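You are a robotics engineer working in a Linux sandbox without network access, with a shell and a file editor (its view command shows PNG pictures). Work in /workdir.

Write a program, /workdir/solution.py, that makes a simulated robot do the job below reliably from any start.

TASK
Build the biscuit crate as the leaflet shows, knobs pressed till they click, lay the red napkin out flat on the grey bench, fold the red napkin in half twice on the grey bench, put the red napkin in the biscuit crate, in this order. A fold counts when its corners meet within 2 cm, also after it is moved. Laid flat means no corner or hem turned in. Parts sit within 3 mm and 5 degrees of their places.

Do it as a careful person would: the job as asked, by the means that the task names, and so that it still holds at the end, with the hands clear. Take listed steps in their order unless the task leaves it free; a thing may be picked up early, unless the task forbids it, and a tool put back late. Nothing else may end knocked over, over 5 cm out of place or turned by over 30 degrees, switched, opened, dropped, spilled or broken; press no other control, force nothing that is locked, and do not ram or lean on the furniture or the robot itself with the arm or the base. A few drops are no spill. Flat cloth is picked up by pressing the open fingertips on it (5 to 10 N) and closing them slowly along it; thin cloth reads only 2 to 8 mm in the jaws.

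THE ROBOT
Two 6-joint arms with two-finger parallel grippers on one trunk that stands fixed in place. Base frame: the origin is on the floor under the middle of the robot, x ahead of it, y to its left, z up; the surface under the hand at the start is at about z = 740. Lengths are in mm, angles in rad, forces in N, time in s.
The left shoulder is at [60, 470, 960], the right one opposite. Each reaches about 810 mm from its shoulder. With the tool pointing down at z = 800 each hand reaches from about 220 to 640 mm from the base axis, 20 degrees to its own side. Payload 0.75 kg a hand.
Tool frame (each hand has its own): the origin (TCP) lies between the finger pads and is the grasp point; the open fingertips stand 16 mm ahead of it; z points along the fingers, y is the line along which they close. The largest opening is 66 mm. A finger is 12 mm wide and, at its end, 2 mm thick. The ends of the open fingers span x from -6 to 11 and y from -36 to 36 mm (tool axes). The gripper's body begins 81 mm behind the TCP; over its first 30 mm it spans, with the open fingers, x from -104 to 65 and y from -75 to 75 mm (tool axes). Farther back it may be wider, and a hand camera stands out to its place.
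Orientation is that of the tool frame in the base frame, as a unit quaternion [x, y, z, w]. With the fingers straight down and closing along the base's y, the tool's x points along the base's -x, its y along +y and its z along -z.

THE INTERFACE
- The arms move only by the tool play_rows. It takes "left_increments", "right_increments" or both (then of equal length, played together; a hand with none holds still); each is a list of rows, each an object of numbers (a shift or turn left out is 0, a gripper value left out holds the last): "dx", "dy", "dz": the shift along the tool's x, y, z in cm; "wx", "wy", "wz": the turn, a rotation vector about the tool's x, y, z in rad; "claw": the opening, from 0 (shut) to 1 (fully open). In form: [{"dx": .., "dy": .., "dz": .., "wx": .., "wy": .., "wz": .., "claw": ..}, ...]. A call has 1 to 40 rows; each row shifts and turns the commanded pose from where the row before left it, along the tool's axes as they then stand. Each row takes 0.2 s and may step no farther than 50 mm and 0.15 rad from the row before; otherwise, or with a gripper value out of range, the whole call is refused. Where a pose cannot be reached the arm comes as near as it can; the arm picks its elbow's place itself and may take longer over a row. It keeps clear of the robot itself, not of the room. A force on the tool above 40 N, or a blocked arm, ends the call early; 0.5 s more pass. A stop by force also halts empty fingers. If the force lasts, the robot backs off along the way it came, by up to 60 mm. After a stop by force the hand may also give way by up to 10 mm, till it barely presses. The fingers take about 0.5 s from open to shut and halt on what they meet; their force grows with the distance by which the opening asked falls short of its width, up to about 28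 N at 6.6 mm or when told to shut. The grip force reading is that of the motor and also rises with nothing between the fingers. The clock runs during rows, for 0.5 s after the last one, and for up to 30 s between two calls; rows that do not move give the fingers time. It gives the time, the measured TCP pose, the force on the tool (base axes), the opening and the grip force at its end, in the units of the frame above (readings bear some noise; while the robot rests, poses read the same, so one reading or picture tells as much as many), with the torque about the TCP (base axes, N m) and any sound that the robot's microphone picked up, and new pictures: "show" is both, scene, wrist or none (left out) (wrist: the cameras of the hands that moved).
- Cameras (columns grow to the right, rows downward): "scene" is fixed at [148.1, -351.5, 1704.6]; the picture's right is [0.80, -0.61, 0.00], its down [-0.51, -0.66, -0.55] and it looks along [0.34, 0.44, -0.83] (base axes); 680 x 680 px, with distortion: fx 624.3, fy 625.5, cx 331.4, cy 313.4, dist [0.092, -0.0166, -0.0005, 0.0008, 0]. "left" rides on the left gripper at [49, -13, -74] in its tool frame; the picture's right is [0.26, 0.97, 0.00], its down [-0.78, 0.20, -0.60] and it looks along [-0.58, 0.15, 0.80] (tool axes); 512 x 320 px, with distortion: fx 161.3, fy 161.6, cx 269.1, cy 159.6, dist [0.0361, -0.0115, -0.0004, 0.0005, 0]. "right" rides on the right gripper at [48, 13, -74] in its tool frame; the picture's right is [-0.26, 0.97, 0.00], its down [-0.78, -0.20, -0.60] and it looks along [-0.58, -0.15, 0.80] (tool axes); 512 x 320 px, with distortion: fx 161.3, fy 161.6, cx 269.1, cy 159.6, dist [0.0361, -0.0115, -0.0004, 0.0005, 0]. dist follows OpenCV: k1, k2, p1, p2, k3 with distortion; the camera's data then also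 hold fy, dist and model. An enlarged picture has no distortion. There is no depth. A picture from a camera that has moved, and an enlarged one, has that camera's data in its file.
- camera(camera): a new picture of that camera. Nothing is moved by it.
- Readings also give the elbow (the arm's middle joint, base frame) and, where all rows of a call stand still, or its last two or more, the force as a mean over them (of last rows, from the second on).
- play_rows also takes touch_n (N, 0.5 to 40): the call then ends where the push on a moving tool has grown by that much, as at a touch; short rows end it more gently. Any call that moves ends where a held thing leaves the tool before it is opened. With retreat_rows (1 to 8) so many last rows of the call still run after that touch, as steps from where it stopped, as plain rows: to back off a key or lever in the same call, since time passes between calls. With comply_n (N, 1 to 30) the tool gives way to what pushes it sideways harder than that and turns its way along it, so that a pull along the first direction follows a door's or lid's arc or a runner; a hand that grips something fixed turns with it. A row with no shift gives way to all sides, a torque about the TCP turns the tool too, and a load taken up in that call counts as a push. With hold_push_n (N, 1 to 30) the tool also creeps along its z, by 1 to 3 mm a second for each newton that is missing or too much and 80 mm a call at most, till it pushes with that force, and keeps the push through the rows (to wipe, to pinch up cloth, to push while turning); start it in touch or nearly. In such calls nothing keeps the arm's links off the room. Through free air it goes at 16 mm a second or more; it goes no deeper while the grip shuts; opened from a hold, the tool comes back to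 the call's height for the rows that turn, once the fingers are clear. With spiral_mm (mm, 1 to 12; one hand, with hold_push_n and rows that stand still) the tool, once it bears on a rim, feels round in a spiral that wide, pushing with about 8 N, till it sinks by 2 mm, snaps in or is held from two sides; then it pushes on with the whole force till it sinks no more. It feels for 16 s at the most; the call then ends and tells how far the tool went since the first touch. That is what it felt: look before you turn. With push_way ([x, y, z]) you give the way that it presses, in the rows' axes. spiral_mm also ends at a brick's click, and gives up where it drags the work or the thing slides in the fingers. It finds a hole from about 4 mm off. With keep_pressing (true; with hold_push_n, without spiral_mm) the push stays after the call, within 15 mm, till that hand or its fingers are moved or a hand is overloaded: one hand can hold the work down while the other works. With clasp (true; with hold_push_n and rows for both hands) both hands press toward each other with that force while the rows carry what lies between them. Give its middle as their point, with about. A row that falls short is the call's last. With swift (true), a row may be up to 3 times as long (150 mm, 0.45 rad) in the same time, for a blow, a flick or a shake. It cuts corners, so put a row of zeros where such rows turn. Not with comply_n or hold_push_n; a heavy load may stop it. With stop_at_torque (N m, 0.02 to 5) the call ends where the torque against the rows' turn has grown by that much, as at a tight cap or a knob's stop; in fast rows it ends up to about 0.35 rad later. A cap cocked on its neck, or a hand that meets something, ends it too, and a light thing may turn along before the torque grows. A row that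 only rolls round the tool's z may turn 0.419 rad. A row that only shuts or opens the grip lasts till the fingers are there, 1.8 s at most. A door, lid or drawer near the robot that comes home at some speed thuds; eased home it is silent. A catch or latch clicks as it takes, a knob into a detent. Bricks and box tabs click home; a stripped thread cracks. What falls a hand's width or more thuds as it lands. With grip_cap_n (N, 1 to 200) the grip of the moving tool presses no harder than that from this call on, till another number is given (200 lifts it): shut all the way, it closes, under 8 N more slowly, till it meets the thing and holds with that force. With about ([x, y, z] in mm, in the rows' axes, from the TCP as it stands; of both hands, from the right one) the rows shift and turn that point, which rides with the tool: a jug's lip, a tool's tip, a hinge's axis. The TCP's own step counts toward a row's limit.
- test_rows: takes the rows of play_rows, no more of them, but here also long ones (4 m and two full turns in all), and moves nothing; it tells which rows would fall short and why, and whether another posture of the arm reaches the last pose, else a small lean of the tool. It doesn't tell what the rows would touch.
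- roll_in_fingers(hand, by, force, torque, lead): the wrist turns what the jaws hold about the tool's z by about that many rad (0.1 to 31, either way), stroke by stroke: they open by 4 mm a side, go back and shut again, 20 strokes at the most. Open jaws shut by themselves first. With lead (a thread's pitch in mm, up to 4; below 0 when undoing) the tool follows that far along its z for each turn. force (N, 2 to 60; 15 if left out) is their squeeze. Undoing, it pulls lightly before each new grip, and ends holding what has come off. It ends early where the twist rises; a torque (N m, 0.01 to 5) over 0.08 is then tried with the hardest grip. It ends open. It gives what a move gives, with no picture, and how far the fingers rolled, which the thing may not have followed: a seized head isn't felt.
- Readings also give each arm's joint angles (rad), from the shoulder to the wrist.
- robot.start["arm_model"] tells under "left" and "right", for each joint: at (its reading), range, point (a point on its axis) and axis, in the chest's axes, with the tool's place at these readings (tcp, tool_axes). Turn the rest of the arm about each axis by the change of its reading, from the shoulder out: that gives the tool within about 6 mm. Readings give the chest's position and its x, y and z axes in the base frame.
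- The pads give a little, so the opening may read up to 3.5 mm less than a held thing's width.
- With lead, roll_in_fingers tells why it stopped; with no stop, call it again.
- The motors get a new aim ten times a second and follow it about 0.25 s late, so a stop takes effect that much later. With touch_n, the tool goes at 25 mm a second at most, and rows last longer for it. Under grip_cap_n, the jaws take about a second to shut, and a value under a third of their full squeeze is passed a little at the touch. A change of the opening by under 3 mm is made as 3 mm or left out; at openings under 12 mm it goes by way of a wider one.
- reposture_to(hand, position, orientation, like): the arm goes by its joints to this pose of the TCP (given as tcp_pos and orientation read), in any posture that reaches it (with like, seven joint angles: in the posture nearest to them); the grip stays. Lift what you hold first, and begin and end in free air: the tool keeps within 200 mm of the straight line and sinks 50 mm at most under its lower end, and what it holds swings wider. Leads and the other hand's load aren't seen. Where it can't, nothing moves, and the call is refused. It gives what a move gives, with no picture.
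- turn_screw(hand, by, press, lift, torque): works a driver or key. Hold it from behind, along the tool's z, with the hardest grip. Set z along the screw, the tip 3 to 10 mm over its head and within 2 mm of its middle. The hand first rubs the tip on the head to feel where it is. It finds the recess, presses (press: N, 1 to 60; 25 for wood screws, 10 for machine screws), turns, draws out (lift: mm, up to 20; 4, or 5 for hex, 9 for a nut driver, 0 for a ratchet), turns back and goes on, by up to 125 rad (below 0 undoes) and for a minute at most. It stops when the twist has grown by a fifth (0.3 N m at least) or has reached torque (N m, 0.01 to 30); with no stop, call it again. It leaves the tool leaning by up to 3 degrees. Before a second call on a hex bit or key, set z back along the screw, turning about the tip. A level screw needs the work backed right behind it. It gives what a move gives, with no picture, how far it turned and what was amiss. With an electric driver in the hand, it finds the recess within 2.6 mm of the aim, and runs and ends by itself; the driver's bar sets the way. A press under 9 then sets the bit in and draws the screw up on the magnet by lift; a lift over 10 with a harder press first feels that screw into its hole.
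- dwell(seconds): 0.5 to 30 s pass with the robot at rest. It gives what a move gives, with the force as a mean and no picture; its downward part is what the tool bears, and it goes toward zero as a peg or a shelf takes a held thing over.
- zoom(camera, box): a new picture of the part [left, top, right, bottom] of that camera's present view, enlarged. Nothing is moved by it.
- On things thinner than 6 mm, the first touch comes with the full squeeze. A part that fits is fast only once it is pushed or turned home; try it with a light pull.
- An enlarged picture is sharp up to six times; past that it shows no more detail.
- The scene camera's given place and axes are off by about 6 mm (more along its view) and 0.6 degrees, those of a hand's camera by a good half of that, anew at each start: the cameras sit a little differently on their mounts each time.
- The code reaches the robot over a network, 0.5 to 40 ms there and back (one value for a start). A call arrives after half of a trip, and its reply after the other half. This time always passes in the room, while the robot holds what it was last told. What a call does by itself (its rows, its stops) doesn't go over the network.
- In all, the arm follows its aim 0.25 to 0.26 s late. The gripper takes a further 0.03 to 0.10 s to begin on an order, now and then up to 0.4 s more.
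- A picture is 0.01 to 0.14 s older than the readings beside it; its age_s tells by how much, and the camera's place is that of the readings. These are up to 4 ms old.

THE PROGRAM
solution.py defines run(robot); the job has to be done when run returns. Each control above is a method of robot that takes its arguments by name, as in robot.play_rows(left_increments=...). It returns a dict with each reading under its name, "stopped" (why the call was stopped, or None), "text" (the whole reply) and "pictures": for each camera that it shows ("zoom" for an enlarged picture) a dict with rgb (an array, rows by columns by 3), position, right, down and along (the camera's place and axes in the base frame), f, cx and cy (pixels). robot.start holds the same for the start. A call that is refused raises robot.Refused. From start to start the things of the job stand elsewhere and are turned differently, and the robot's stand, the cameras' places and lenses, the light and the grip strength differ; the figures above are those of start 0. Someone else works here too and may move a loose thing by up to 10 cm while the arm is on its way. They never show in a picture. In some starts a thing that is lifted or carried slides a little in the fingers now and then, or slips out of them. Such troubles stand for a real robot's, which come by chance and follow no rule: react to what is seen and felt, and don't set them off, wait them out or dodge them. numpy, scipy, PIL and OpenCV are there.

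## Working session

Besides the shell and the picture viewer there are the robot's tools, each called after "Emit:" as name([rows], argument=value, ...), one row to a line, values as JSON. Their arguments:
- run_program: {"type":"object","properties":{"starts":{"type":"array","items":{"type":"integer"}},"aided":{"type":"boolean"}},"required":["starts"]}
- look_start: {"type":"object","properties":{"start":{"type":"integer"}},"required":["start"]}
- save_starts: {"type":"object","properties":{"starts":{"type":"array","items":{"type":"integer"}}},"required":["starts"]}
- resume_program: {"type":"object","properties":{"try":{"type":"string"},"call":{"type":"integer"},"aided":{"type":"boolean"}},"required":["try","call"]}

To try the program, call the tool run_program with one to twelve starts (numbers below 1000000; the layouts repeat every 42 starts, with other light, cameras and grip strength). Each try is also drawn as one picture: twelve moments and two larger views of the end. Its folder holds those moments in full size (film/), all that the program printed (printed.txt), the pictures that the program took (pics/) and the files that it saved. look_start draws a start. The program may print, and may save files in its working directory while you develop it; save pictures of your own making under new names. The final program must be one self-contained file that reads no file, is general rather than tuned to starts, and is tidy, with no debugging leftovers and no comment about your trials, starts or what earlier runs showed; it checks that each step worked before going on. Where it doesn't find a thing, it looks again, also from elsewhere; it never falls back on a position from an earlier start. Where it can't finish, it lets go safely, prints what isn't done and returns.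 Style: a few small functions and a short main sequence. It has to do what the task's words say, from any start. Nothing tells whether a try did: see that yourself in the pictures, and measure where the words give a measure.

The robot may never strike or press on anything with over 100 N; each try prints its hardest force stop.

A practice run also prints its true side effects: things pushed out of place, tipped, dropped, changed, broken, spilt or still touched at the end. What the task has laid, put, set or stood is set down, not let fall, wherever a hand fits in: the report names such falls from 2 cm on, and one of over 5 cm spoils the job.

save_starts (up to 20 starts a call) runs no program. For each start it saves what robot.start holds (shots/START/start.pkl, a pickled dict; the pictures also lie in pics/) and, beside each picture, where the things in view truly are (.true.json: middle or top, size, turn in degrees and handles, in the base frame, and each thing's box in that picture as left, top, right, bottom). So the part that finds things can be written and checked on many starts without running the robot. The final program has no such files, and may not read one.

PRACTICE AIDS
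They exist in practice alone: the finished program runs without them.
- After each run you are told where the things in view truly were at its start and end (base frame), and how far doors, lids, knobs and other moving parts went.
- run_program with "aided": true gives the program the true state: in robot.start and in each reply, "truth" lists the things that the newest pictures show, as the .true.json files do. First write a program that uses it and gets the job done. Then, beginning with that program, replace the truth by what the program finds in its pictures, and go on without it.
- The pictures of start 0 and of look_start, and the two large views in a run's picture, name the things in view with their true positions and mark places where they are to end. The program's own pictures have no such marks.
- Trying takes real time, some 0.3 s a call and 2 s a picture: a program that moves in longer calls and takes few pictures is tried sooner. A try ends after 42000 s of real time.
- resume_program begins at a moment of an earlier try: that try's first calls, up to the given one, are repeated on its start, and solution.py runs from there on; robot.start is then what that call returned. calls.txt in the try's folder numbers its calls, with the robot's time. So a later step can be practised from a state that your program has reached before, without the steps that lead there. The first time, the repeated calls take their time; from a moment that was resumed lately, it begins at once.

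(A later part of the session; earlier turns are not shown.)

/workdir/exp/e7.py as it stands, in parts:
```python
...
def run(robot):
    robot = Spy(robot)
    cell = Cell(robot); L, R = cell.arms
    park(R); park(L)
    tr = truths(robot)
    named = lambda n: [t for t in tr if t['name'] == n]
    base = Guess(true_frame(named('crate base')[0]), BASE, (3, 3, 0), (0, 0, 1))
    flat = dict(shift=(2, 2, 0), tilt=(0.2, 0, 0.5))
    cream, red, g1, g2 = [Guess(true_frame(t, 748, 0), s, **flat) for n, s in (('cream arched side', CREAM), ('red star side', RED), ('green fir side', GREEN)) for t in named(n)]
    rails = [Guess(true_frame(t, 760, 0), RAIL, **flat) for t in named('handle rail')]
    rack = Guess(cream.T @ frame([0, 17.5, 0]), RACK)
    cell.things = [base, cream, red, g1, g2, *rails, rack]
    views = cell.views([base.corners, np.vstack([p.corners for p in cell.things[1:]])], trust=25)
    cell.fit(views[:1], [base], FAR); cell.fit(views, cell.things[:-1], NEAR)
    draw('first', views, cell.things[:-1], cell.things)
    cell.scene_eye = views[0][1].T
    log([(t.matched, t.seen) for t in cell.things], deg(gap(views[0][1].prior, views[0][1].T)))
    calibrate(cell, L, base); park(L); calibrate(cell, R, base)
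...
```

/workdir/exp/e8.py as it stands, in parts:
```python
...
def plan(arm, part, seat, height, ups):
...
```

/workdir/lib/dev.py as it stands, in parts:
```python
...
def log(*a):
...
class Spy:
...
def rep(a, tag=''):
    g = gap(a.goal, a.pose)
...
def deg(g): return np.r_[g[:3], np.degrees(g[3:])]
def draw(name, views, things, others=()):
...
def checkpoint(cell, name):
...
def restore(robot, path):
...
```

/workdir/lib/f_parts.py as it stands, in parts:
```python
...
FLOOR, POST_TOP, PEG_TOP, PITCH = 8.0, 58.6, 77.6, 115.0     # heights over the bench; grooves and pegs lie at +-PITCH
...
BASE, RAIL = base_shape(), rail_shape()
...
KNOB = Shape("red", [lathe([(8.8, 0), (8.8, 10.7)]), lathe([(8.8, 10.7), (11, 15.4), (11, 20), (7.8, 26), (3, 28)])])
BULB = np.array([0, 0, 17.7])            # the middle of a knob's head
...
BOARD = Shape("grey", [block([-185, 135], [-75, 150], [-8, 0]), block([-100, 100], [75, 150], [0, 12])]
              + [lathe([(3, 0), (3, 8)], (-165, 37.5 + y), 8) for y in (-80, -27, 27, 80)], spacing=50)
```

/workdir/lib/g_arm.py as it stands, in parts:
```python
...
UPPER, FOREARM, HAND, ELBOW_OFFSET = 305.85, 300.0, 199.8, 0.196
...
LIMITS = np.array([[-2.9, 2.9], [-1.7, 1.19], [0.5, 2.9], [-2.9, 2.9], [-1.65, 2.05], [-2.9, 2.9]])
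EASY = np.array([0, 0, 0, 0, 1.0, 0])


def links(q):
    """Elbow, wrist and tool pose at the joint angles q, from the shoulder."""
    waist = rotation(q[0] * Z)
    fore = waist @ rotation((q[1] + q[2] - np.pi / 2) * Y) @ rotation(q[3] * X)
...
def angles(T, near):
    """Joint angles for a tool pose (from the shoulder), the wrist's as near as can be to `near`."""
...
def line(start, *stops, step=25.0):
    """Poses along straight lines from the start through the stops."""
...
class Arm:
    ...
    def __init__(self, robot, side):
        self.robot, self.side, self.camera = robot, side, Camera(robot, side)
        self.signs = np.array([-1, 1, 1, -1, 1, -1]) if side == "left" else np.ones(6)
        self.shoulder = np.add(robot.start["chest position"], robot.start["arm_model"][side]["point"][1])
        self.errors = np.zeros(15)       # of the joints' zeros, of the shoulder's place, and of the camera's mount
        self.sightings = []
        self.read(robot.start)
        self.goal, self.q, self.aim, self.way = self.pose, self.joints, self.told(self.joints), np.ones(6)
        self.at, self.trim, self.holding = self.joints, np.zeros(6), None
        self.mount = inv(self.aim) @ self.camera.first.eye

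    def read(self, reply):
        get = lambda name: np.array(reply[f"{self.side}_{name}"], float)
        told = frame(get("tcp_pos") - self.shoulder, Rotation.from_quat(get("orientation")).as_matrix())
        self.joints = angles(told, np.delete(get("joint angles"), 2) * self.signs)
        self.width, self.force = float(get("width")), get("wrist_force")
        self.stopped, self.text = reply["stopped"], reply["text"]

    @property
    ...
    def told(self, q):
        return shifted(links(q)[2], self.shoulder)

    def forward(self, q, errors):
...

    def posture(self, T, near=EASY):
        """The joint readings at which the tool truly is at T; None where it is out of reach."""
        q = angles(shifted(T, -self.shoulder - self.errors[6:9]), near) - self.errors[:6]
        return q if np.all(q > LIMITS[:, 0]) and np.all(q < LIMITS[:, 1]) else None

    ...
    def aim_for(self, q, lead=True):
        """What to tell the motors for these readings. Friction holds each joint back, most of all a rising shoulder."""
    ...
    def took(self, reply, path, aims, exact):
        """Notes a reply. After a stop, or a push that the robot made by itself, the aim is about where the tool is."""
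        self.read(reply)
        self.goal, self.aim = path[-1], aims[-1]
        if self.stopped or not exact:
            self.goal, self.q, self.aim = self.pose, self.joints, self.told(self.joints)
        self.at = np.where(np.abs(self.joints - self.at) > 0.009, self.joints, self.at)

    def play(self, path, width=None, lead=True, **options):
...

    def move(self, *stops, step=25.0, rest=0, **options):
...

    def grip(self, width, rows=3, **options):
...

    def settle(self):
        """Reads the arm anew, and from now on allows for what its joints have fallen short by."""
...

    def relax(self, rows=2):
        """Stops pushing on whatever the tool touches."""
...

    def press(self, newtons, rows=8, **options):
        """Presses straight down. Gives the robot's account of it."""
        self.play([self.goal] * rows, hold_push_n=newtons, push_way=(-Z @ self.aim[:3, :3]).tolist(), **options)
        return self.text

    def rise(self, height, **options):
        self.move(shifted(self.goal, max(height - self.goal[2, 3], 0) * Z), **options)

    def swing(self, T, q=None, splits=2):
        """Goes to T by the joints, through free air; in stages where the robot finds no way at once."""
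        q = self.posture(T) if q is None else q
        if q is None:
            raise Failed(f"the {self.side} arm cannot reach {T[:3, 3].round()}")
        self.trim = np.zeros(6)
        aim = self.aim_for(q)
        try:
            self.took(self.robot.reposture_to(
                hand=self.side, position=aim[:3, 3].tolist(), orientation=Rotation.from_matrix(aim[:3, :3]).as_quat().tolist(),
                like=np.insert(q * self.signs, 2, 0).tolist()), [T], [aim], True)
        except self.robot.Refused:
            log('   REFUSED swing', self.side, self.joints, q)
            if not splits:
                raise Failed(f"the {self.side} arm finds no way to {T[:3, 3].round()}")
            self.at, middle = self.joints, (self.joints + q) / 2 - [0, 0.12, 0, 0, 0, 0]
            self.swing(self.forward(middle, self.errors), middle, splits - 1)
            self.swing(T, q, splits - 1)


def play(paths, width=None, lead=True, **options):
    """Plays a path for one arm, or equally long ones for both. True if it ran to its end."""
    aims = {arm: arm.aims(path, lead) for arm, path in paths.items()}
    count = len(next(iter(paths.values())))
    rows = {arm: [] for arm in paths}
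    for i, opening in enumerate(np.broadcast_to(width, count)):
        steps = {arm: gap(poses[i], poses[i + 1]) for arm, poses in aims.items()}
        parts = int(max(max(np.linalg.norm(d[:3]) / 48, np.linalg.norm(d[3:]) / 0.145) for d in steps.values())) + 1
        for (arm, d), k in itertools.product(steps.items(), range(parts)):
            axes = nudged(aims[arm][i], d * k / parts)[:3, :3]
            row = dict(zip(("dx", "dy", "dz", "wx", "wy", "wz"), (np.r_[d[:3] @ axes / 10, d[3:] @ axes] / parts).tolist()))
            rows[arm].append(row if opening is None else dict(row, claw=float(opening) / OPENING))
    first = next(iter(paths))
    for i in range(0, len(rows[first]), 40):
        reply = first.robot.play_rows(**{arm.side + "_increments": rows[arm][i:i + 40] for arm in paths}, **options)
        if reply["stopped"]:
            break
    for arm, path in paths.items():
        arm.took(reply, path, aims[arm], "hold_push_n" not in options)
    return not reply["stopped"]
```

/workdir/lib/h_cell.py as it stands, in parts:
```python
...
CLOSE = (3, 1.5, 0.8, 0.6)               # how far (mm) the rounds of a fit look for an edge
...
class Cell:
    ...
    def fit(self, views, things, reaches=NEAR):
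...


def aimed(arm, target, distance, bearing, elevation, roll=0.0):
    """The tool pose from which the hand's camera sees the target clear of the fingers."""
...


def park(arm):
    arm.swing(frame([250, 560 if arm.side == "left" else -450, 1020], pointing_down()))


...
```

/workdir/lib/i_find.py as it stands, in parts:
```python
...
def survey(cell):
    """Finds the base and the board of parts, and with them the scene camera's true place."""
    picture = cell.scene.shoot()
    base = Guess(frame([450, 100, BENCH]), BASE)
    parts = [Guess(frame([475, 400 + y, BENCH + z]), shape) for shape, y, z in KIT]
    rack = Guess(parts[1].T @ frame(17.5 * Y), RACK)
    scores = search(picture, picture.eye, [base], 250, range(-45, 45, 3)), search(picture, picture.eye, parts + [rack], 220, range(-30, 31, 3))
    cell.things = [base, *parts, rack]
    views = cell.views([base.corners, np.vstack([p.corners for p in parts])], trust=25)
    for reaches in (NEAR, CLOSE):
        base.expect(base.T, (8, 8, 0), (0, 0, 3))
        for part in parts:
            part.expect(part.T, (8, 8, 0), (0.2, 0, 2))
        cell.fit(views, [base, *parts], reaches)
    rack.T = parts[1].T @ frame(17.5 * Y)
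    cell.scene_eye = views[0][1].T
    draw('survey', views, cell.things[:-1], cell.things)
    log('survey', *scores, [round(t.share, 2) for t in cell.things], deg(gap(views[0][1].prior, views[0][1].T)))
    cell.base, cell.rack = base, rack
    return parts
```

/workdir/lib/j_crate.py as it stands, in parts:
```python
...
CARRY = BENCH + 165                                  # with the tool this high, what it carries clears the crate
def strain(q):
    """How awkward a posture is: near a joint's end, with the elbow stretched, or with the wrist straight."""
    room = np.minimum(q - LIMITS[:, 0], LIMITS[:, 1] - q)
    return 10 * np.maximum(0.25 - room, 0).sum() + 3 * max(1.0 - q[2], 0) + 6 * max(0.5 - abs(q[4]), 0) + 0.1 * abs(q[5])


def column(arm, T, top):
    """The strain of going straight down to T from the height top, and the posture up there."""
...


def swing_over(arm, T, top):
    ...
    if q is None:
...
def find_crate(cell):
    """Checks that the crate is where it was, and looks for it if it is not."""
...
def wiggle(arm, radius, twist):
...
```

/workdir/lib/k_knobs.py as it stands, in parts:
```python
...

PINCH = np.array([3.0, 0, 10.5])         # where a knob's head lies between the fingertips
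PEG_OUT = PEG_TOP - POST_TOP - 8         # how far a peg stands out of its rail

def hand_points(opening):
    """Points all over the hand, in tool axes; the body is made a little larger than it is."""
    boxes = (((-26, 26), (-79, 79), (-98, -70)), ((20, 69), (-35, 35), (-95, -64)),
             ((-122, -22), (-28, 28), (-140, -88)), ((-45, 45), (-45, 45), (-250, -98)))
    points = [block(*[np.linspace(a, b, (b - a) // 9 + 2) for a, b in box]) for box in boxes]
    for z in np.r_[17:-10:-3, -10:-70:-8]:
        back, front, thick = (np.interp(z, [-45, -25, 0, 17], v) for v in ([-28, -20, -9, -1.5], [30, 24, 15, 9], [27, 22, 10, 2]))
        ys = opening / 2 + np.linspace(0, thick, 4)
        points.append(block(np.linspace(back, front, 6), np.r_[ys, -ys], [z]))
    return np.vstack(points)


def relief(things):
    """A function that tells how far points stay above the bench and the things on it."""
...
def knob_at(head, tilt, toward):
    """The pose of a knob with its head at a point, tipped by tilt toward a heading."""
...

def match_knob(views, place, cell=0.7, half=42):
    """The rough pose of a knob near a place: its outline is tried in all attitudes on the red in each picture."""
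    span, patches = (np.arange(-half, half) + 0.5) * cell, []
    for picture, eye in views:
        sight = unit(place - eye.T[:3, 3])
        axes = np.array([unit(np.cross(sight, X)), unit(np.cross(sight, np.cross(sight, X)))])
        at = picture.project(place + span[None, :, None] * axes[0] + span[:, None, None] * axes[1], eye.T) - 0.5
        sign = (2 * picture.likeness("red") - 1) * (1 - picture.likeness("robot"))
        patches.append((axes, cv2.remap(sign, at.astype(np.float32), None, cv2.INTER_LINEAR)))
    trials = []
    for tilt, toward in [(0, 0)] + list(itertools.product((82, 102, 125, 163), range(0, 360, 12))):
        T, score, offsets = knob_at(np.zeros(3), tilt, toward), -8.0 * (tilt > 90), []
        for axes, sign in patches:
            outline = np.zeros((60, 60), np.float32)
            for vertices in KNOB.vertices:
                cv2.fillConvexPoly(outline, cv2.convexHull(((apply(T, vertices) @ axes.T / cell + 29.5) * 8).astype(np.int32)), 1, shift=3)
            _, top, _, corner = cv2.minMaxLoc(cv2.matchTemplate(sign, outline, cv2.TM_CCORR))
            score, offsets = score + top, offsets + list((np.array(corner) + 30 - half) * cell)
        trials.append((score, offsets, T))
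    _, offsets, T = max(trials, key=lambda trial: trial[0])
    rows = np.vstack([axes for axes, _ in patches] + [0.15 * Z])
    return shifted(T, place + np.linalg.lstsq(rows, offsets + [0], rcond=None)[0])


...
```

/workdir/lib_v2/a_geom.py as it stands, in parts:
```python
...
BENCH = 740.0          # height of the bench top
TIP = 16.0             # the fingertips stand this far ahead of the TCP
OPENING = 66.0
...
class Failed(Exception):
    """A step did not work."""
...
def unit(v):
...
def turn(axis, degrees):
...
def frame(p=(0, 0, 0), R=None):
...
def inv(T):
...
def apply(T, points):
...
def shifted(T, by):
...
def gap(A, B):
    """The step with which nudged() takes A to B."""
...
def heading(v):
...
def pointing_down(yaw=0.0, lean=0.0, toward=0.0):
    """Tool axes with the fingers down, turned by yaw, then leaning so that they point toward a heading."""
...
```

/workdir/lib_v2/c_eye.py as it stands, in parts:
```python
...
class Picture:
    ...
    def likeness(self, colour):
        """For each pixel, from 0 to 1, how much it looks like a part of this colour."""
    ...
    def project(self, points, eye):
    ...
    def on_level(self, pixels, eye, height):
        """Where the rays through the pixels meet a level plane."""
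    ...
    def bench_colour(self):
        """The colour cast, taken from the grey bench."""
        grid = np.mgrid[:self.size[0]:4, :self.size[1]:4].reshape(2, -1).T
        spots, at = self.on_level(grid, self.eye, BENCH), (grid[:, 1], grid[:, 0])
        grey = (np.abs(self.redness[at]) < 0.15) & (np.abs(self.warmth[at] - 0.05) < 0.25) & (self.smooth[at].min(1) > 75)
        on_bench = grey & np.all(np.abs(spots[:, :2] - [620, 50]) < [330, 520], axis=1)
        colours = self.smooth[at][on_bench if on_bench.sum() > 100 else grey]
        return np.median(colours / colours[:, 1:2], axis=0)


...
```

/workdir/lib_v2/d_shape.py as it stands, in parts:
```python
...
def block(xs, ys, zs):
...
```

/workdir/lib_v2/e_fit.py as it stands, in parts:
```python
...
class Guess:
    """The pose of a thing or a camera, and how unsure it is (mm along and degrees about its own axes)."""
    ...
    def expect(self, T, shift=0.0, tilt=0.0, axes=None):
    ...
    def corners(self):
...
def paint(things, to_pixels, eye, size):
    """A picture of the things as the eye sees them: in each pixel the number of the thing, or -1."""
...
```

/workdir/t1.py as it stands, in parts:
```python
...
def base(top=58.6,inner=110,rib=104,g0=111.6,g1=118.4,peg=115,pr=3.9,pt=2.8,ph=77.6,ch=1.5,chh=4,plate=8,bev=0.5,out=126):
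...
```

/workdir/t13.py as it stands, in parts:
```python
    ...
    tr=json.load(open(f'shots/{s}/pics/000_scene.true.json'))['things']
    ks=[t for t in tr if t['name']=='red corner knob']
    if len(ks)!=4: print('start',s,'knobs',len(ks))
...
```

View /tmp/k.png

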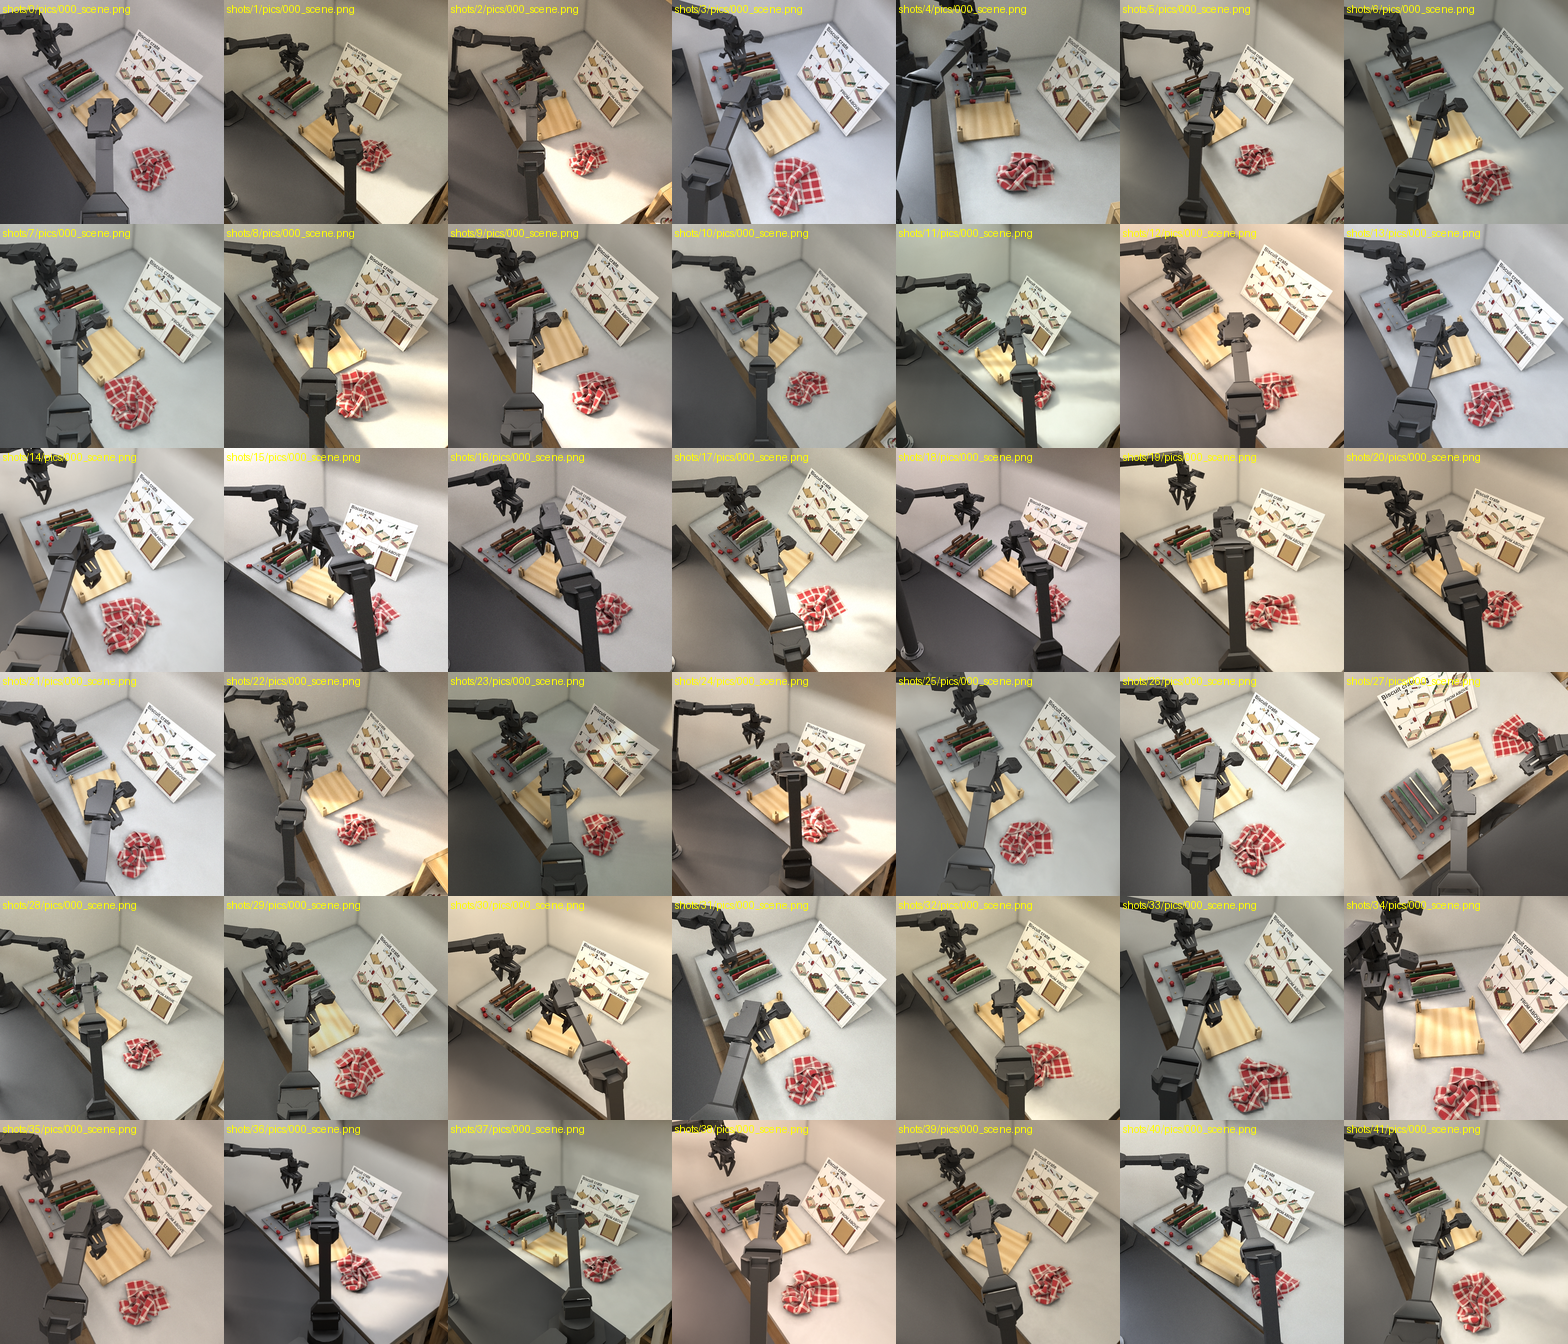

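```bash
cd /workdir && python3 - <<'E'
import json
o=[]
for s in range(42):
    tr=json.load(open(f'/workdir/shots/{s}/pics/000_scene.true.json'))['things']
    b=[t for t in tr if t['name']=='grey bench'][0]['top'][1]+602
    r=max(t['centre'][1] for t in tr if t['name']=='handle rail'); k=max(t['centre'][1] for t in tr if t['name']=='red corner knob')
    o.append((b-r,b,r,k))
print(sorted(o)[:8],[x for x in o if x[1]>650])
p='lib/g_arm.py'; s=open(p).read()
s=s.replace('''EASY = np.array([0, 0, 0, 0, 1.0, 0])
''','''EASY = np.array([0, 0, 0, 0, 1.0, 0])
STIFFNESS = np.array([200, 200, 200, 60, 60, 60]) * 1e3      # N mm / rad
HAND_BOXES = (((-26, 26), (-79, 79), (-98, -70)), ((20, 69), (-35, 35), (-95, -64)),      # the hand's body in tool axes, with a margin
              ((-122, -22), (-28, 28), (-140, -88)), ((-45, 45), (-45, 45), (-250, -98)))
HAND_CORNERS = np.vstack([block(*box) for box in HAND_BOXES])
''')
s=s.replace('''        self.at, self.trim, self.holding = self.joints, np.zeros(6), None
''','''        self.at, self.trim = self.joints, np.zeros(6)
        self.wall = 618.0                # the room's left wall lies beyond this
''')
s=s.replace('''        self.sightings = []
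''','''        self.sightings, self.clicks = [], 0
''')
s=s.replace('''        self.stopped, self.text = reply["stopped"], reply["text"]
''','''        self.stopped = reply["stopped"]
        self.clicks += any(line.startswith("heard") and ("snap" in line or "click" in line) for line in reply["text"].splitlines())
        self.torque = get("torque")
''')
s=s.replace('''        return q if np.all(q > LIMITS[:, 0]) and np.all(q < LIMITS[:, 1]) else None''','''        clear = (HAND_CORNERS @ T[1, :3]).max() + T[1, 3] < self.wall
        return q if clear and np.all(q > LIMITS[:, 0]) and np.all(q < LIMITS[:, 1]) else None''')
a=s.index('    def press(self'); b=s.index('    def rise(self')
s=s[:a]+'''    def lean_on(self, force, rows=4):
        """Eases the joints' aims to where the tool, which rests on something, pushes on it with this force."""
        slopes = np.array([gap(links(self.q)[2], links(self.q + 1e-4 * d)[2])[:3] / 1e-4 for d in np.eye(6)])
        before, after = self.trim, slopes @ force / STIFFNESS
        for share in np.linspace(0, 1, rows + 1)[1:]:
            pass
        self.trim = after
        aims = [self.aim] + line(self.aim, self.aim_for(self.q, False), step=2.5)
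        return send({self: [self.goal]}, {self: aims + aims[-1:]})

'''+s[b:]
s=s.replace('''        before, after = self.trim, slopes @ force / STIFFNESS
        for share in np.linspace(0, 1, rows + 1)[1:]:
            pass
        self.trim = after
''','''        self.trim = slopes @ force / STIFFNESS
''').replace('def lean_on(self, force, rows=4)','def lean_on(self, force)')
a=s.index('    def swing(self')
s=s[:a]+'''    def off_wall(self, T, q):
        """A pose next to T with room for the hand to turn, and its posture; None if T has that room."""
        short = max(T[1, 3], (T[:3, 3] - HAND * T[:3, 2])[1]) + 135 - self.wall
        postures = self.postures(line(T, shifted(T, -short * Y)), q) if short > 0 else None
        return postures and (shifted(T, -short * Y), postures[-1])

    def swing(self, T, q=None):
        """Goes to T by the joints, through free air."""
        q = self.posture(T) if q is None else q
        if q is None:
            raise Failed(f"the {self.side} arm cannot reach {T[:3, 3].round()}")
        leaving, coming = self.off_wall(self.goal, self.q), self.off_wall(T, q)
        if leaving:
            self.move(leaving[0])
        self.reposture(*(coming or (T, q)))
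        if coming:
            self.move(T)

    def reposture(self, T, q, splits=2):
        """One move by the joints, or several where the robot finds no way at once."""
'''+s[s.index('        self.trim = np.zeros(6)\n        aim = self.aim_for(q)'):]
s=s.replace('self.swing(self.forward(middle','self.reposture(self.forward(middle').replace('self.swing(T, q, splits - 1)','self.reposture(T, q, splits - 1)')
s=s.replace('''    aims = {arm: arm.aims(path, lead) for arm, path in paths.items()}
    count = len(next(iter(paths.values())))
''','''    return send(paths, {arm: arm.aims(path, lead) for arm, path in paths.items()}, width, **options)


def send(paths, aims, width=None, **options):
    count = len(next(iter(aims.values()))) - 1
''')
s=s.replace('''        if self.stopped or not exact:
            self.goal, self.q, self.aim = self.pose, self.joints, self.told(self.joints)
''','''        if self.stopped or not exact:
            self.goal, self.q, self.aim, self.trim = self.pose, self.joints, self.told(self.joints), np.zeros(6)
''')
open(p,'w').write(s)

p='lib/h_cell.py'; s=open(p).read()
s=s.replace('560 if arm.side == "left" else -450','470 if arm.side == "left" else -450')
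open(p,'w').write(s)
p='lib/i_find.py'; s=open(p).read()
s=s.replace('''    cell.base, cell.rack = base, rack
''','''    cell.base, cell.rack = base, rack
    cell.left.wall = max(cell.left.wall, parts[-1].T[1, 3] + 100)
''')
open(p,'w').write(s)
p='lib/j_crate.py'; s=open(p).read()
s=s.replace("+ 6 * max(0.5 - abs(q[4]), 0) +","+ 6 * max(0.5 - abs(q[4]), 0) + 0.5 * (q[4] < 0) +")
open(p,'w').write(s)

p='lib/k_knobs.py'; s=open(p).read()
s=s.replace('''PINCH = np.array([3.0, 0, 10.5])         # where a knob's head lies between the fingertips
''','')
a=s.index('    boxes = ((('); b=s.index('    for z in np.r_[17')
s=s[:a]+'''    points = [block(*[np.linspace(a, b, (b - a) // 9 + 2) for a, b in box]) for box in HAND_BOXES]
'''+s[b:]
s=s.replace('; the body is made a little larger than it is','')
a=s.index('def match_knob')
s=s[:a]+'''def match_knob(views, place, cell=0.7, half=48):
    """Rough poses of a knob near a place, the likeliest first: its outline is tried in all attitudes on the red in each picture."""
    span, patches = (np.arange(-half, half) + 0.5) * cell, []
    for picture, eye in views:
        sight = unit(place - eye.T[:3, 3])
        axes = np.array([unit(np.cross(sight, X)), unit(np.cross(sight, np.cross(sight, X)))])
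        at = picture.project(place + span[None, :, None] * axes[0] + span[:, None, None] * axes[1], eye.T) - 0.5
        sign = 2 * picture.likeness("red") - 1 + 0.5 * picture.likeness("robot")
        patches.append((axes, cv2.remap(sign, at.astype(np.float32), None, cv2.INTER_LINEAR)))
    trials, rows = [], np.vstack([axes for axes, _ in patches] + [0.15 * Z])
    for tilt, toward in [(0, 0)] + list(itertools.product((82, 102, 125, 163), range(0, 360, 12))):
        T, score, offsets = knob_at(np.zeros(3), tilt, toward), 0, []
        for axes, sign in patches:
            outline = np.zeros((60, 60), np.float32)
            for vertices in KNOB.vertices:
                cv2.fillConvexPoly(outline, cv2.convexHull(((apply(T, vertices) @ axes.T / cell + 29.5) * 8).astype(np.int32)), 1, shift=3)
            _, top, _, corner = cv2.minMaxLoc(cv2.matchTemplate(sign, outline, cv2.TM_CCORR))
            score, offsets = score + top, offsets + list((np.array(corner) + 30 - half) * cell)
        trials.append((score, shifted(T, place + np.linalg.lstsq(rows, offsets + [0], rcond=None)[0])))
    poses = []
    for _, T in sorted(trials, key=lambda trial: -trial[0]):
        if all(T[:3, 2] @ other[:3, 2] < 0.85 for other in poses):
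            poses.append(T)
    return poses[:4]


def red_spots(cell, picture, eye):
    """The places of the small red patches on the bench that belong to nothing known."""
    known = [thing for thing in cell.built if thing.shape.colour in ("red", "cream")]
    taken = paint(known, lambda p: picture.project(p, eye), eye, tuple(picture.size)) >= 0
    mask = (picture.likeness("red") > 0.5) & ~ndimage.binary_dilation(taken, iterations=4)
    _, _, stats, middles = cv2.connectedComponentsWithStats(mask.astype(np.uint8))
    places = picture.on_level(middles[1:], eye, BENCH + 16)
    areas = stats[1:, 4] * (apply(inv(eye), places)[:, 2] / picture.f) ** 2
    return [(area, p) for p, area in zip(places, areas) if 90 < area < 1500 and 225 < p[0] < 640 and -70 < p[1] < cell.left.wall + 20]


def spot_knobs(cell, station):
    """Places where loose knobs may lie, the likeliest first, as the left hand and the scene camera see them."""
    arm = cell.left
    offset, bearing, elevation = (([-100, 30, 0], 175, 68), ([-100, -150, 0], 130, 70), ([20, -20, 0], 150, 75))[station % 3]
    target = apply(cell.rack.T, offset)
    arm.swing(aimed(arm, target, 320, bearing, elevation))
    arm.grip(OPENING, 1)
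    spots = [spot for picture, eye in cell.views([target + block([-200, 300], [-400, 300], [0])], [arm]) for spot in red_spots(cell, picture, eye.T)]
    places = []
    for _, place in sorted(spots, key=lambda spot: abs(np.log(spot[0] / 480))):
        if all(np.linalg.norm(place - other) > 20 for other in places):
            places.append(place)
    log('spots', np.array(places)[:, :2].ravel() if places else None)
    return places


def measure_knob(cell, place):
    """The knob at a place, seen from two sides; None if there is none."""
    arm, views, bearings = cell.left, [], []
    for turned, elevation in ((55, 62), (-55, 62), (0, 60), (110, 66), (-110, 66), (0, 85), (180, 70)):
        bearing = heading(arm.shoulder - place) + turned
        T = aimed(arm, place, 230, bearing, elevation, -0.4 * turned)
        if len(views) < 2 and arm.posture(T) is not None:
            arm.swing(T)
            arm.grip(OPENING, 1)
            views += cell.views([place + block([-26, 26], [-26, 26], [0])], [arm], scene=False)
    knobs = []
    for T in match_knob(views, place):
        knobs.append(Guess(T, KNOB, 3, (10, 10, 0)))
        cell.fit([(picture, Guess(eye.T, None, 1, 0.15)) for picture, eye in views], knobs[-1:], CLOSE)
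    knob = max(knobs, key=lambda k: k.share)
    draw('knob', views, [knob], cell.things)
    log('knob', place, [round(k.share, 2) for k in knobs], apply(knob.T, 14 * Z), 'tilt', np.degrees(np.arccos(knob.T[2, 2])), heading(knob.T[:, 2]))
    return knob if knob.share > 0.35 else None


def knob_hold(lean, flip, depth, spin=0):
    return frame(BULB, turn(Z, spin) @ turn(Y, lean) @ pointing_down(flip)) @ frame([-3, 0, -depth])


def knob_holds(arm, T, things, rise=0.0):
    """For each way to hold a knob, the easiest tool pose at which the hand has it at T, and its cost."""
    T = knob_at(apply(T, BULB), np.degrees(np.arccos(np.clip(T[2, 2], -1, 1))), heading(T[:, 2]))
    hand, room_over, best = hand_points(30), relief(things), {}
    for *way, spin in itertools.product(range(0, 180, 6), (0, 180), (10.5, 13), range(0, 360, 10)):
        pose = T @ knob_hold(*way, spin)
        slant = np.degrees(np.arccos(np.clip(-pose[2, 2], -1, 1)))
        if slant < 68 and abs(pose[2, 1]) < 0.52 and (room := room_over(apply(pose, hand)) + rise) > -2.5:
            cost = (slant / 35) ** 2 + 6 * pose[2, 1] ** 2 + np.exp(1 - 0.5 * room) * 0.5 + 0.4 * (way[2] > 11)
            least = best.get(tuple(way), (np.inf,))[0]
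            if cost < least and (cost := cost + column(arm, pose, CARRY)[0]) < least:
                best[tuple(way)] = cost, pose
    return best


def plan_knob(cell, takes, seats):
    """The easiest move of a knob to any of the seats: cost, tool pose to take it, tool pose on it, and its pose at the end."""
    plans = [(np.inf, None, None, None)]
    for ends in (knob_holds(cell.left, seat, cell.things + [Guess(cell.rack.T, BOARD)]) for seat in seats):
        plans += [(cost + ends[way][0], pose, knob_hold(*way), ends[way][1] @ inv(knob_hold(*way)))
                  for way, (cost, pose) in takes.items() if way in ends]
    return min(plans, key=lambda plan: plan[0])


def knob_takes(cell, knob, places):
    """The ways to take a knob from where it lies. The bench is taken to be as high as the knob's underside."""
    things = cell.things + [Guess(cell.rack.T, BOARD)]
    rise = np.clip(-relief(things)(knob.corners[np.argsort(knob.corners[:, 2])[:1]]), -2, 4)
    others = [Guess(knob_at(p, 0, 0), KNOB) for p in places if np.linalg.norm((p - apply(knob.T, 14 * Z))[:2]) > 20]
    log('rise', rise)
    return knob_holds(cell.left, knob.T, things + others, rise)


def take_knob(cell, knob, pose):
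    """Picks a knob up with the tool at this pose. False if it was not there, or did not stay in the fingers."""
    arm = cell.left
    swing_over(arm, pose, CARRY)
    arm.move(shifted(pose, 32 * Z), width=31, step=15, rest=1)
    arm.settle()
    views = cell.views([knob.corners], [arm], scene=False)
    head = apply(knob.expect(knob.T, 3, (6, 6, 0)).T, BULB)
    cell.fit(views, [knob], (5,) + CLOSE)
    draw('pick', views, [knob], cell.things)
    log('pick', knob.share, apply(knob.T, BULB) - head, deg(gap(knob.prior, knob.T))[3:], 'tool', pose[:3, 2], pose[:3, 0])
    pose = shifted(pose, apply(knob.T, BULB) - head)
    if knob.share > 0.4 and arm.move(shifted(pose, 20 * Z), pose, step=5, rest=2):
        rep(arm, 'at')
        arm.grip(0, 6)
        rep(arm, 'shut')
        arm.move(shifted(arm.goal, 20 * Z), step=6)
    arm.rise(CARRY)
    return 15 < arm.width < 26


def watch_knob(cell, knob, seat):
    """Fits the knob to what both hands see of it over its peg."""
    rail = min((t for t in cell.built if t.shape is RAIL), key=lambda t: np.linalg.norm(t.T[:3, 3] - seat[:3, 3]))
    anchors = [Guess(cell.base.T, BASE), Guess(rail.T, RAIL, (0.3, 0.3, 0.2), 0.1)]
    views = cell.views([np.vstack([knob.corners, seat[:3, 3] + block([-14, 14], [-14, 14], [-12])])], cell.arms, scene=False, trust=2)
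    fit(views, [knob.expect(knob.T, 2.5, (7, 7, 0))] + anchors, [t for t in cell.built if t is not rail], (5,) + CLOSE)
    draw('peg', views, [knob] + anchors, [t for t in cell.built if t is not rail])
    arm = cell.left
    log('  peg', knob.share, [round(a.share, 2) for a in anchors], 'moved', deg(gap(knob.prior, knob.T)), 'off', knob.T[:3, 3] - seat[:3, 3], 'axis', np.degrees(knob.T[:2, 2]), 'err', gap(arm.goal, arm.pose)[:3], 'F', arm.force)


def set_on_peg(cell, knob, hold, seat):
    """Lowers the knob in the left hand on to its peg and lets go. False if it does not go on."""
    arm = cell.left

    def look():
        knob.T = arm.pose @ inv(hold)
        watch_knob(cell, knob, seat)
        return inv(knob.T) @ arm.pose

    over = lambda up: shifted(seat @ hold, up * Z)
    is_on = lambda: knob.T[2, 3] - seat[2, 3] < PEG_OUT - 4 and np.linalg.norm((knob.T - seat)[:2, 3]) < 2.5
    swing_over(arm, over(0), CARRY)
    for attempt in range(5):
        for up, step in ((PEG_OUT + 14, 8), (PEG_OUT + 5, 3)):
            arm.move(over(arm.goal[2, 3] - over(0)[2, 3] - 3), over(up), step=step, rest=1)
            arm.settle()
            hold = look()
            if arm.width < 12 or knob.share < 0.3:
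                return False
        arm.move(over(PEG_OUT + 3), over(1), step=1.5, rest=2)
        look()
        if not is_on():
            wiggle(arm, 3, 0)
            look()
        if is_on():
            arm.relax(1)
            arm.grip(31)
            arm.rise(CARRY, step=15)
            return True
        arm.rise(over(PEG_OUT + 35)[2, 3], step=6)
    return False


def press_knob(cell, seat, attempt):
    """Presses on the shoulder of a knob's head with the half-open fingers, harder and harder until it clicks."""
    arm, clicks = cell.left, cell.left.clicks
    hand, room_over = hand_points(15), relief(cell.things)
    ways = []
    for lean, flip, spin in itertools.product(range(0, 41, 4), (0, 180), range(0, 360, 15)):
        pose = seat @ frame(26 * Z, turn(Z, spin) @ turn(Y, lean) @ pointing_down(flip)) @ frame([-3.5 + (2 * flip / 180 - 1) * 0, 0, -TIP])
        if room_over(apply(pose, hand)) > 3:
            ways.append(((lean / 12) ** 2 + column(arm, pose, pose[2, 3] + 45)[0] + 0.3 * abs(pose[:3, 0] @ unit((seat[:3, 3] - arm.shoulder) * [1, 1, 0])), pose))
    cost, pose = min(ways, key=lambda way: way[0])
    log('press plan', cost, pose[:3, 2], pose[:3, 1])
    top = max(z for z in np.arange(pose[2, 3] + 45, CARRY + 10, 10) if np.isfinite(column(arm, pose, z)[0]))
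    swing_over(arm, pose, top)
    arm.move(shifted(pose, 14 * Z), width=15, step=10, rest=1)
    arm.settle()
    arm.move(shifted(pose, -2 * Z), step=3, rest=1)
    for force in (8, 14, 20, 26, 32):
        ran = arm.lean_on(-force * Z)
        log('  lean', force, 'off', gap(pose, arm.pose)[:3], 'F', arm.force, 'w', arm.width, 'dq', np.round((angles(shifted(arm.aim, -arm.shoulder), arm.q) - arm.joints) * 1e3), 'tau', np.round([-gap(links(arm.joints)[2], links(arm.joints + 1e-4 * d)[2]) / 1e-4 @ np.r_[arm.force, arm.torque * 1e3] for d in np.eye(6)]))
        if not ran or arm.clicks > clicks or arm.pose[2, 3] < pose[2, 3] - 9:
            break
    arm.lean_on(0 * Z)
    arm.rise(top, step=12)
    return arm.clicks > clicks


def lay_knob(cell, pose):
    """Sets the knob in the left hand down, with the tool at about this pose."""
    arm = cell.left
    swing_over(arm, pose, CARRY)
    arm.move(shifted(pose, 25 * Z), step=15)
    arm.move(shifted(pose, -3 * Z), step=4, rest=2)
    arm.play([arm.goal] * 6, np.linspace(22, 34, 6))
    arm.rise(CARRY, step=15)


def fit_knobs(cell):
    pegs = [frame([x, y, POST_TOP + 8]) for x in (-PITCH, PITCH) for y in (-PITCH, PITCH)]
    rest, tried = cell.rack.T @ knob_at([-85, 17.5, 22], 82, 180), []
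    for _ in range(16):
        if not pegs:
            return
        log('== knob', len(pegs))
        places = spot_knobs(cell, len(tried))
        place = min(places, key=lambda p: sum(np.linalg.norm(p - other) < 20 for other in tried), default=None)
        knob = None if place is None else measure_knob(cell, place)
        if knob is None:
            tried.append(np.zeros(3) if place is None else place)
            continue
        find_crate(cell)
        takes = knob_takes(cell, knob, places)
        cost, pose, hold, seat = plan_knob(cell, takes, [cell.base.T @ peg for peg in pegs])
        log('plan', cost)
        if cost > 8:
            cost, pose, hold, seat = plan_knob(cell, takes, [rest])
            log('plan rest', cost)
            if pose is not None and take_knob(cell, knob, pose):
                lay_knob(cell, seat @ hold)
            else:
                tried.append(place)
        elif take_knob(cell, knob, pose):
            log('seat', seat[:3, 3], 'tool', (seat @ hold)[:3, 2], (seat @ hold)[:3, 0])
            clicks = cell.left.clicks
            if not set_on_peg(cell, knob, hold, seat):
                cell.left.rise(CARRY)
                lay_knob(cell, pose)
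                continue
            if not (cell.left.clicks > clicks or any(press_knob(cell, seat, attempt) for attempt in range(3))):
                log('NO CLICK')
            cell.built[knob] = pegs.pop(int(np.argmin([np.linalg.norm(apply(cell.base.T, peg[:3, 3]) - seat[:3, 3]) for peg in pegs])))
            cell.things.append(knob)
        else:
            tried.append(place)
    raise Failed("not all knobs are on")
'''
open(p,'w').write(s)
E
cat > exp/e10.py <<'E'


def run(robot):
    robot = Spy(robot)
    import glob
    s = os.getcwd().split('_start')[-1]
    log(os.getcwd(), robot.start['clock'])
    cands = [p for p in glob.glob('/workdir/runs/016_start*/walls.pkl')]
    cell = restore(robot, min(cands, key=lambda p: np.abs(pickle.load(open(p, 'rb'))['arms'][0]['joints'] * [-1, 1, 1, -1, 1, -1] - np.delete(robot.start['left_joint angles'], 2)).sum()))
    try:
        fit_knobs(cell)
    except Failed as e:
        log('FAILED', e); print('FAILED', e); return
    park(cell.left)
    checkpoint(cell, 'knobs')
E
./mk.sh exp/e10.py; sed -n '320,326p' runs/016_start1/calls.txt; grep -c . runs/016_start1/calls.txt; grep -n "clock\|CHECKPOINT" runs/016_start*/log.txt | grep CHECK
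```

```text
[(114.0, 632.0, 518.0, 440.0), (114.0, 632.0, 518.0, 506.0), (116.0, 682.0, 566.0, 552.0), (119.0, 632.0, 513.0, 471.0), (123.0, 682.0, 559.0, 559.0), (124.0, 632.0, 508.0, 517.0), (125.0, 632.0, 507.0, 494.0), (129.0, 632.0, 503.0, 471.0)] [(148.0, 682.0, 534.0, 535.0), (116.0, 682.0, 566.0, 552.0), (123.0, 682.0, 559.0, 559.0)]
320 276.0 s zoom
321 276.0 s zoom
322 277.3 s play_rows
323 278.6 s play_rows
324 280.1 s play_rows
325 282.4 s reposture_to
326 283.4 s play_rows
379
runs/016_start1/log.txt:105: 280 #324 CHECKPOINT walls
runs/016_start12/log.txt:105: 272 #312 CHECKPOINT walls
runs/016_start29/log.txt:127: 318 #370 CHECKPOINT walls
runs/016_start5/log.txt:110: 270 #323 CHECKPOINT walls
```

```bash
cd /workdir && ls && wc -l lib/*.py && cat mk.sh && cat exp/e10.py exp/e9.py
```

```text
exp
exp0.py
lib
lib_v1
lib_v2
load.py
mk.sh
montage.py
pics
runs
shots
solution.py
start0
t1.py
t10.py
t11.py
t12.py
t13.py
t14.py
t15.py
t2.py
t3.py
t4.py
t5.py
t6.py
t7.py
t8.py
t9.py
tmp
   80 lib/a_geom.py
   38 lib/base0.py
   82 lib/c_eye.py
   65 lib/d_shape.py
   62 lib/dev.py
  178 lib/e_fit.py
   35 lib/f_parts.py
  227 lib/g_arm.py
   75 lib/h_cell.py
   28 lib/i_find.py
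  206 lib/j_crate.py
  280 lib/k_knobs.py
 1356 total
#!/bin/bash
# usage: mk.sh exp-file
cd /workdir; cat lib/[a-z]_*.py lib/dev.py "$@" > solution.py; python3 -c "import ast;ast.parse(open('solution.py').read())"


def run(robot):
    robot = Spy(robot)
    import glob
    s = os.getcwd().split('_start')[-1]
    log(os.getcwd(), robot.start['clock'])
    cands = [p for p in glob.glob('/workdir/runs/016_start*/walls.pkl')]
    cell = restore(robot, min(cands, key=lambda p: np.abs(pickle.load(open(p, 'rb'))['arms'][0]['joints'] * [-1, 1, 1, -1, 1, -1] - np.delete(robot.start['left_joint angles'], 2)).sum()))
    try:
        fit_knobs(cell)
    except Failed as e:
        log('FAILED', e); print('FAILED', e); return
    park(cell.left)
    checkpoint(cell, 'knobs')


def run(robot):
    robot = Spy(robot)
    cell = Cell(robot); L, R = cell.arms
    park(R); park(L)
    parts = survey(cell)
    calibrate(cell, L, cell.base); park(L); calibrate(cell, R, cell.base)
    try:
        watch_from(cell, -110)
        move_crate(cell, L, CRATE_AT)
        build_walls(cell, parts)
        checkpoint(cell, 'walls')
        fit_knobs(cell)
    except Failed as e:
        log('FAILED', e); print('FAILED', e); return
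    park(L)
    checkpoint(cell, 'knobs')
```

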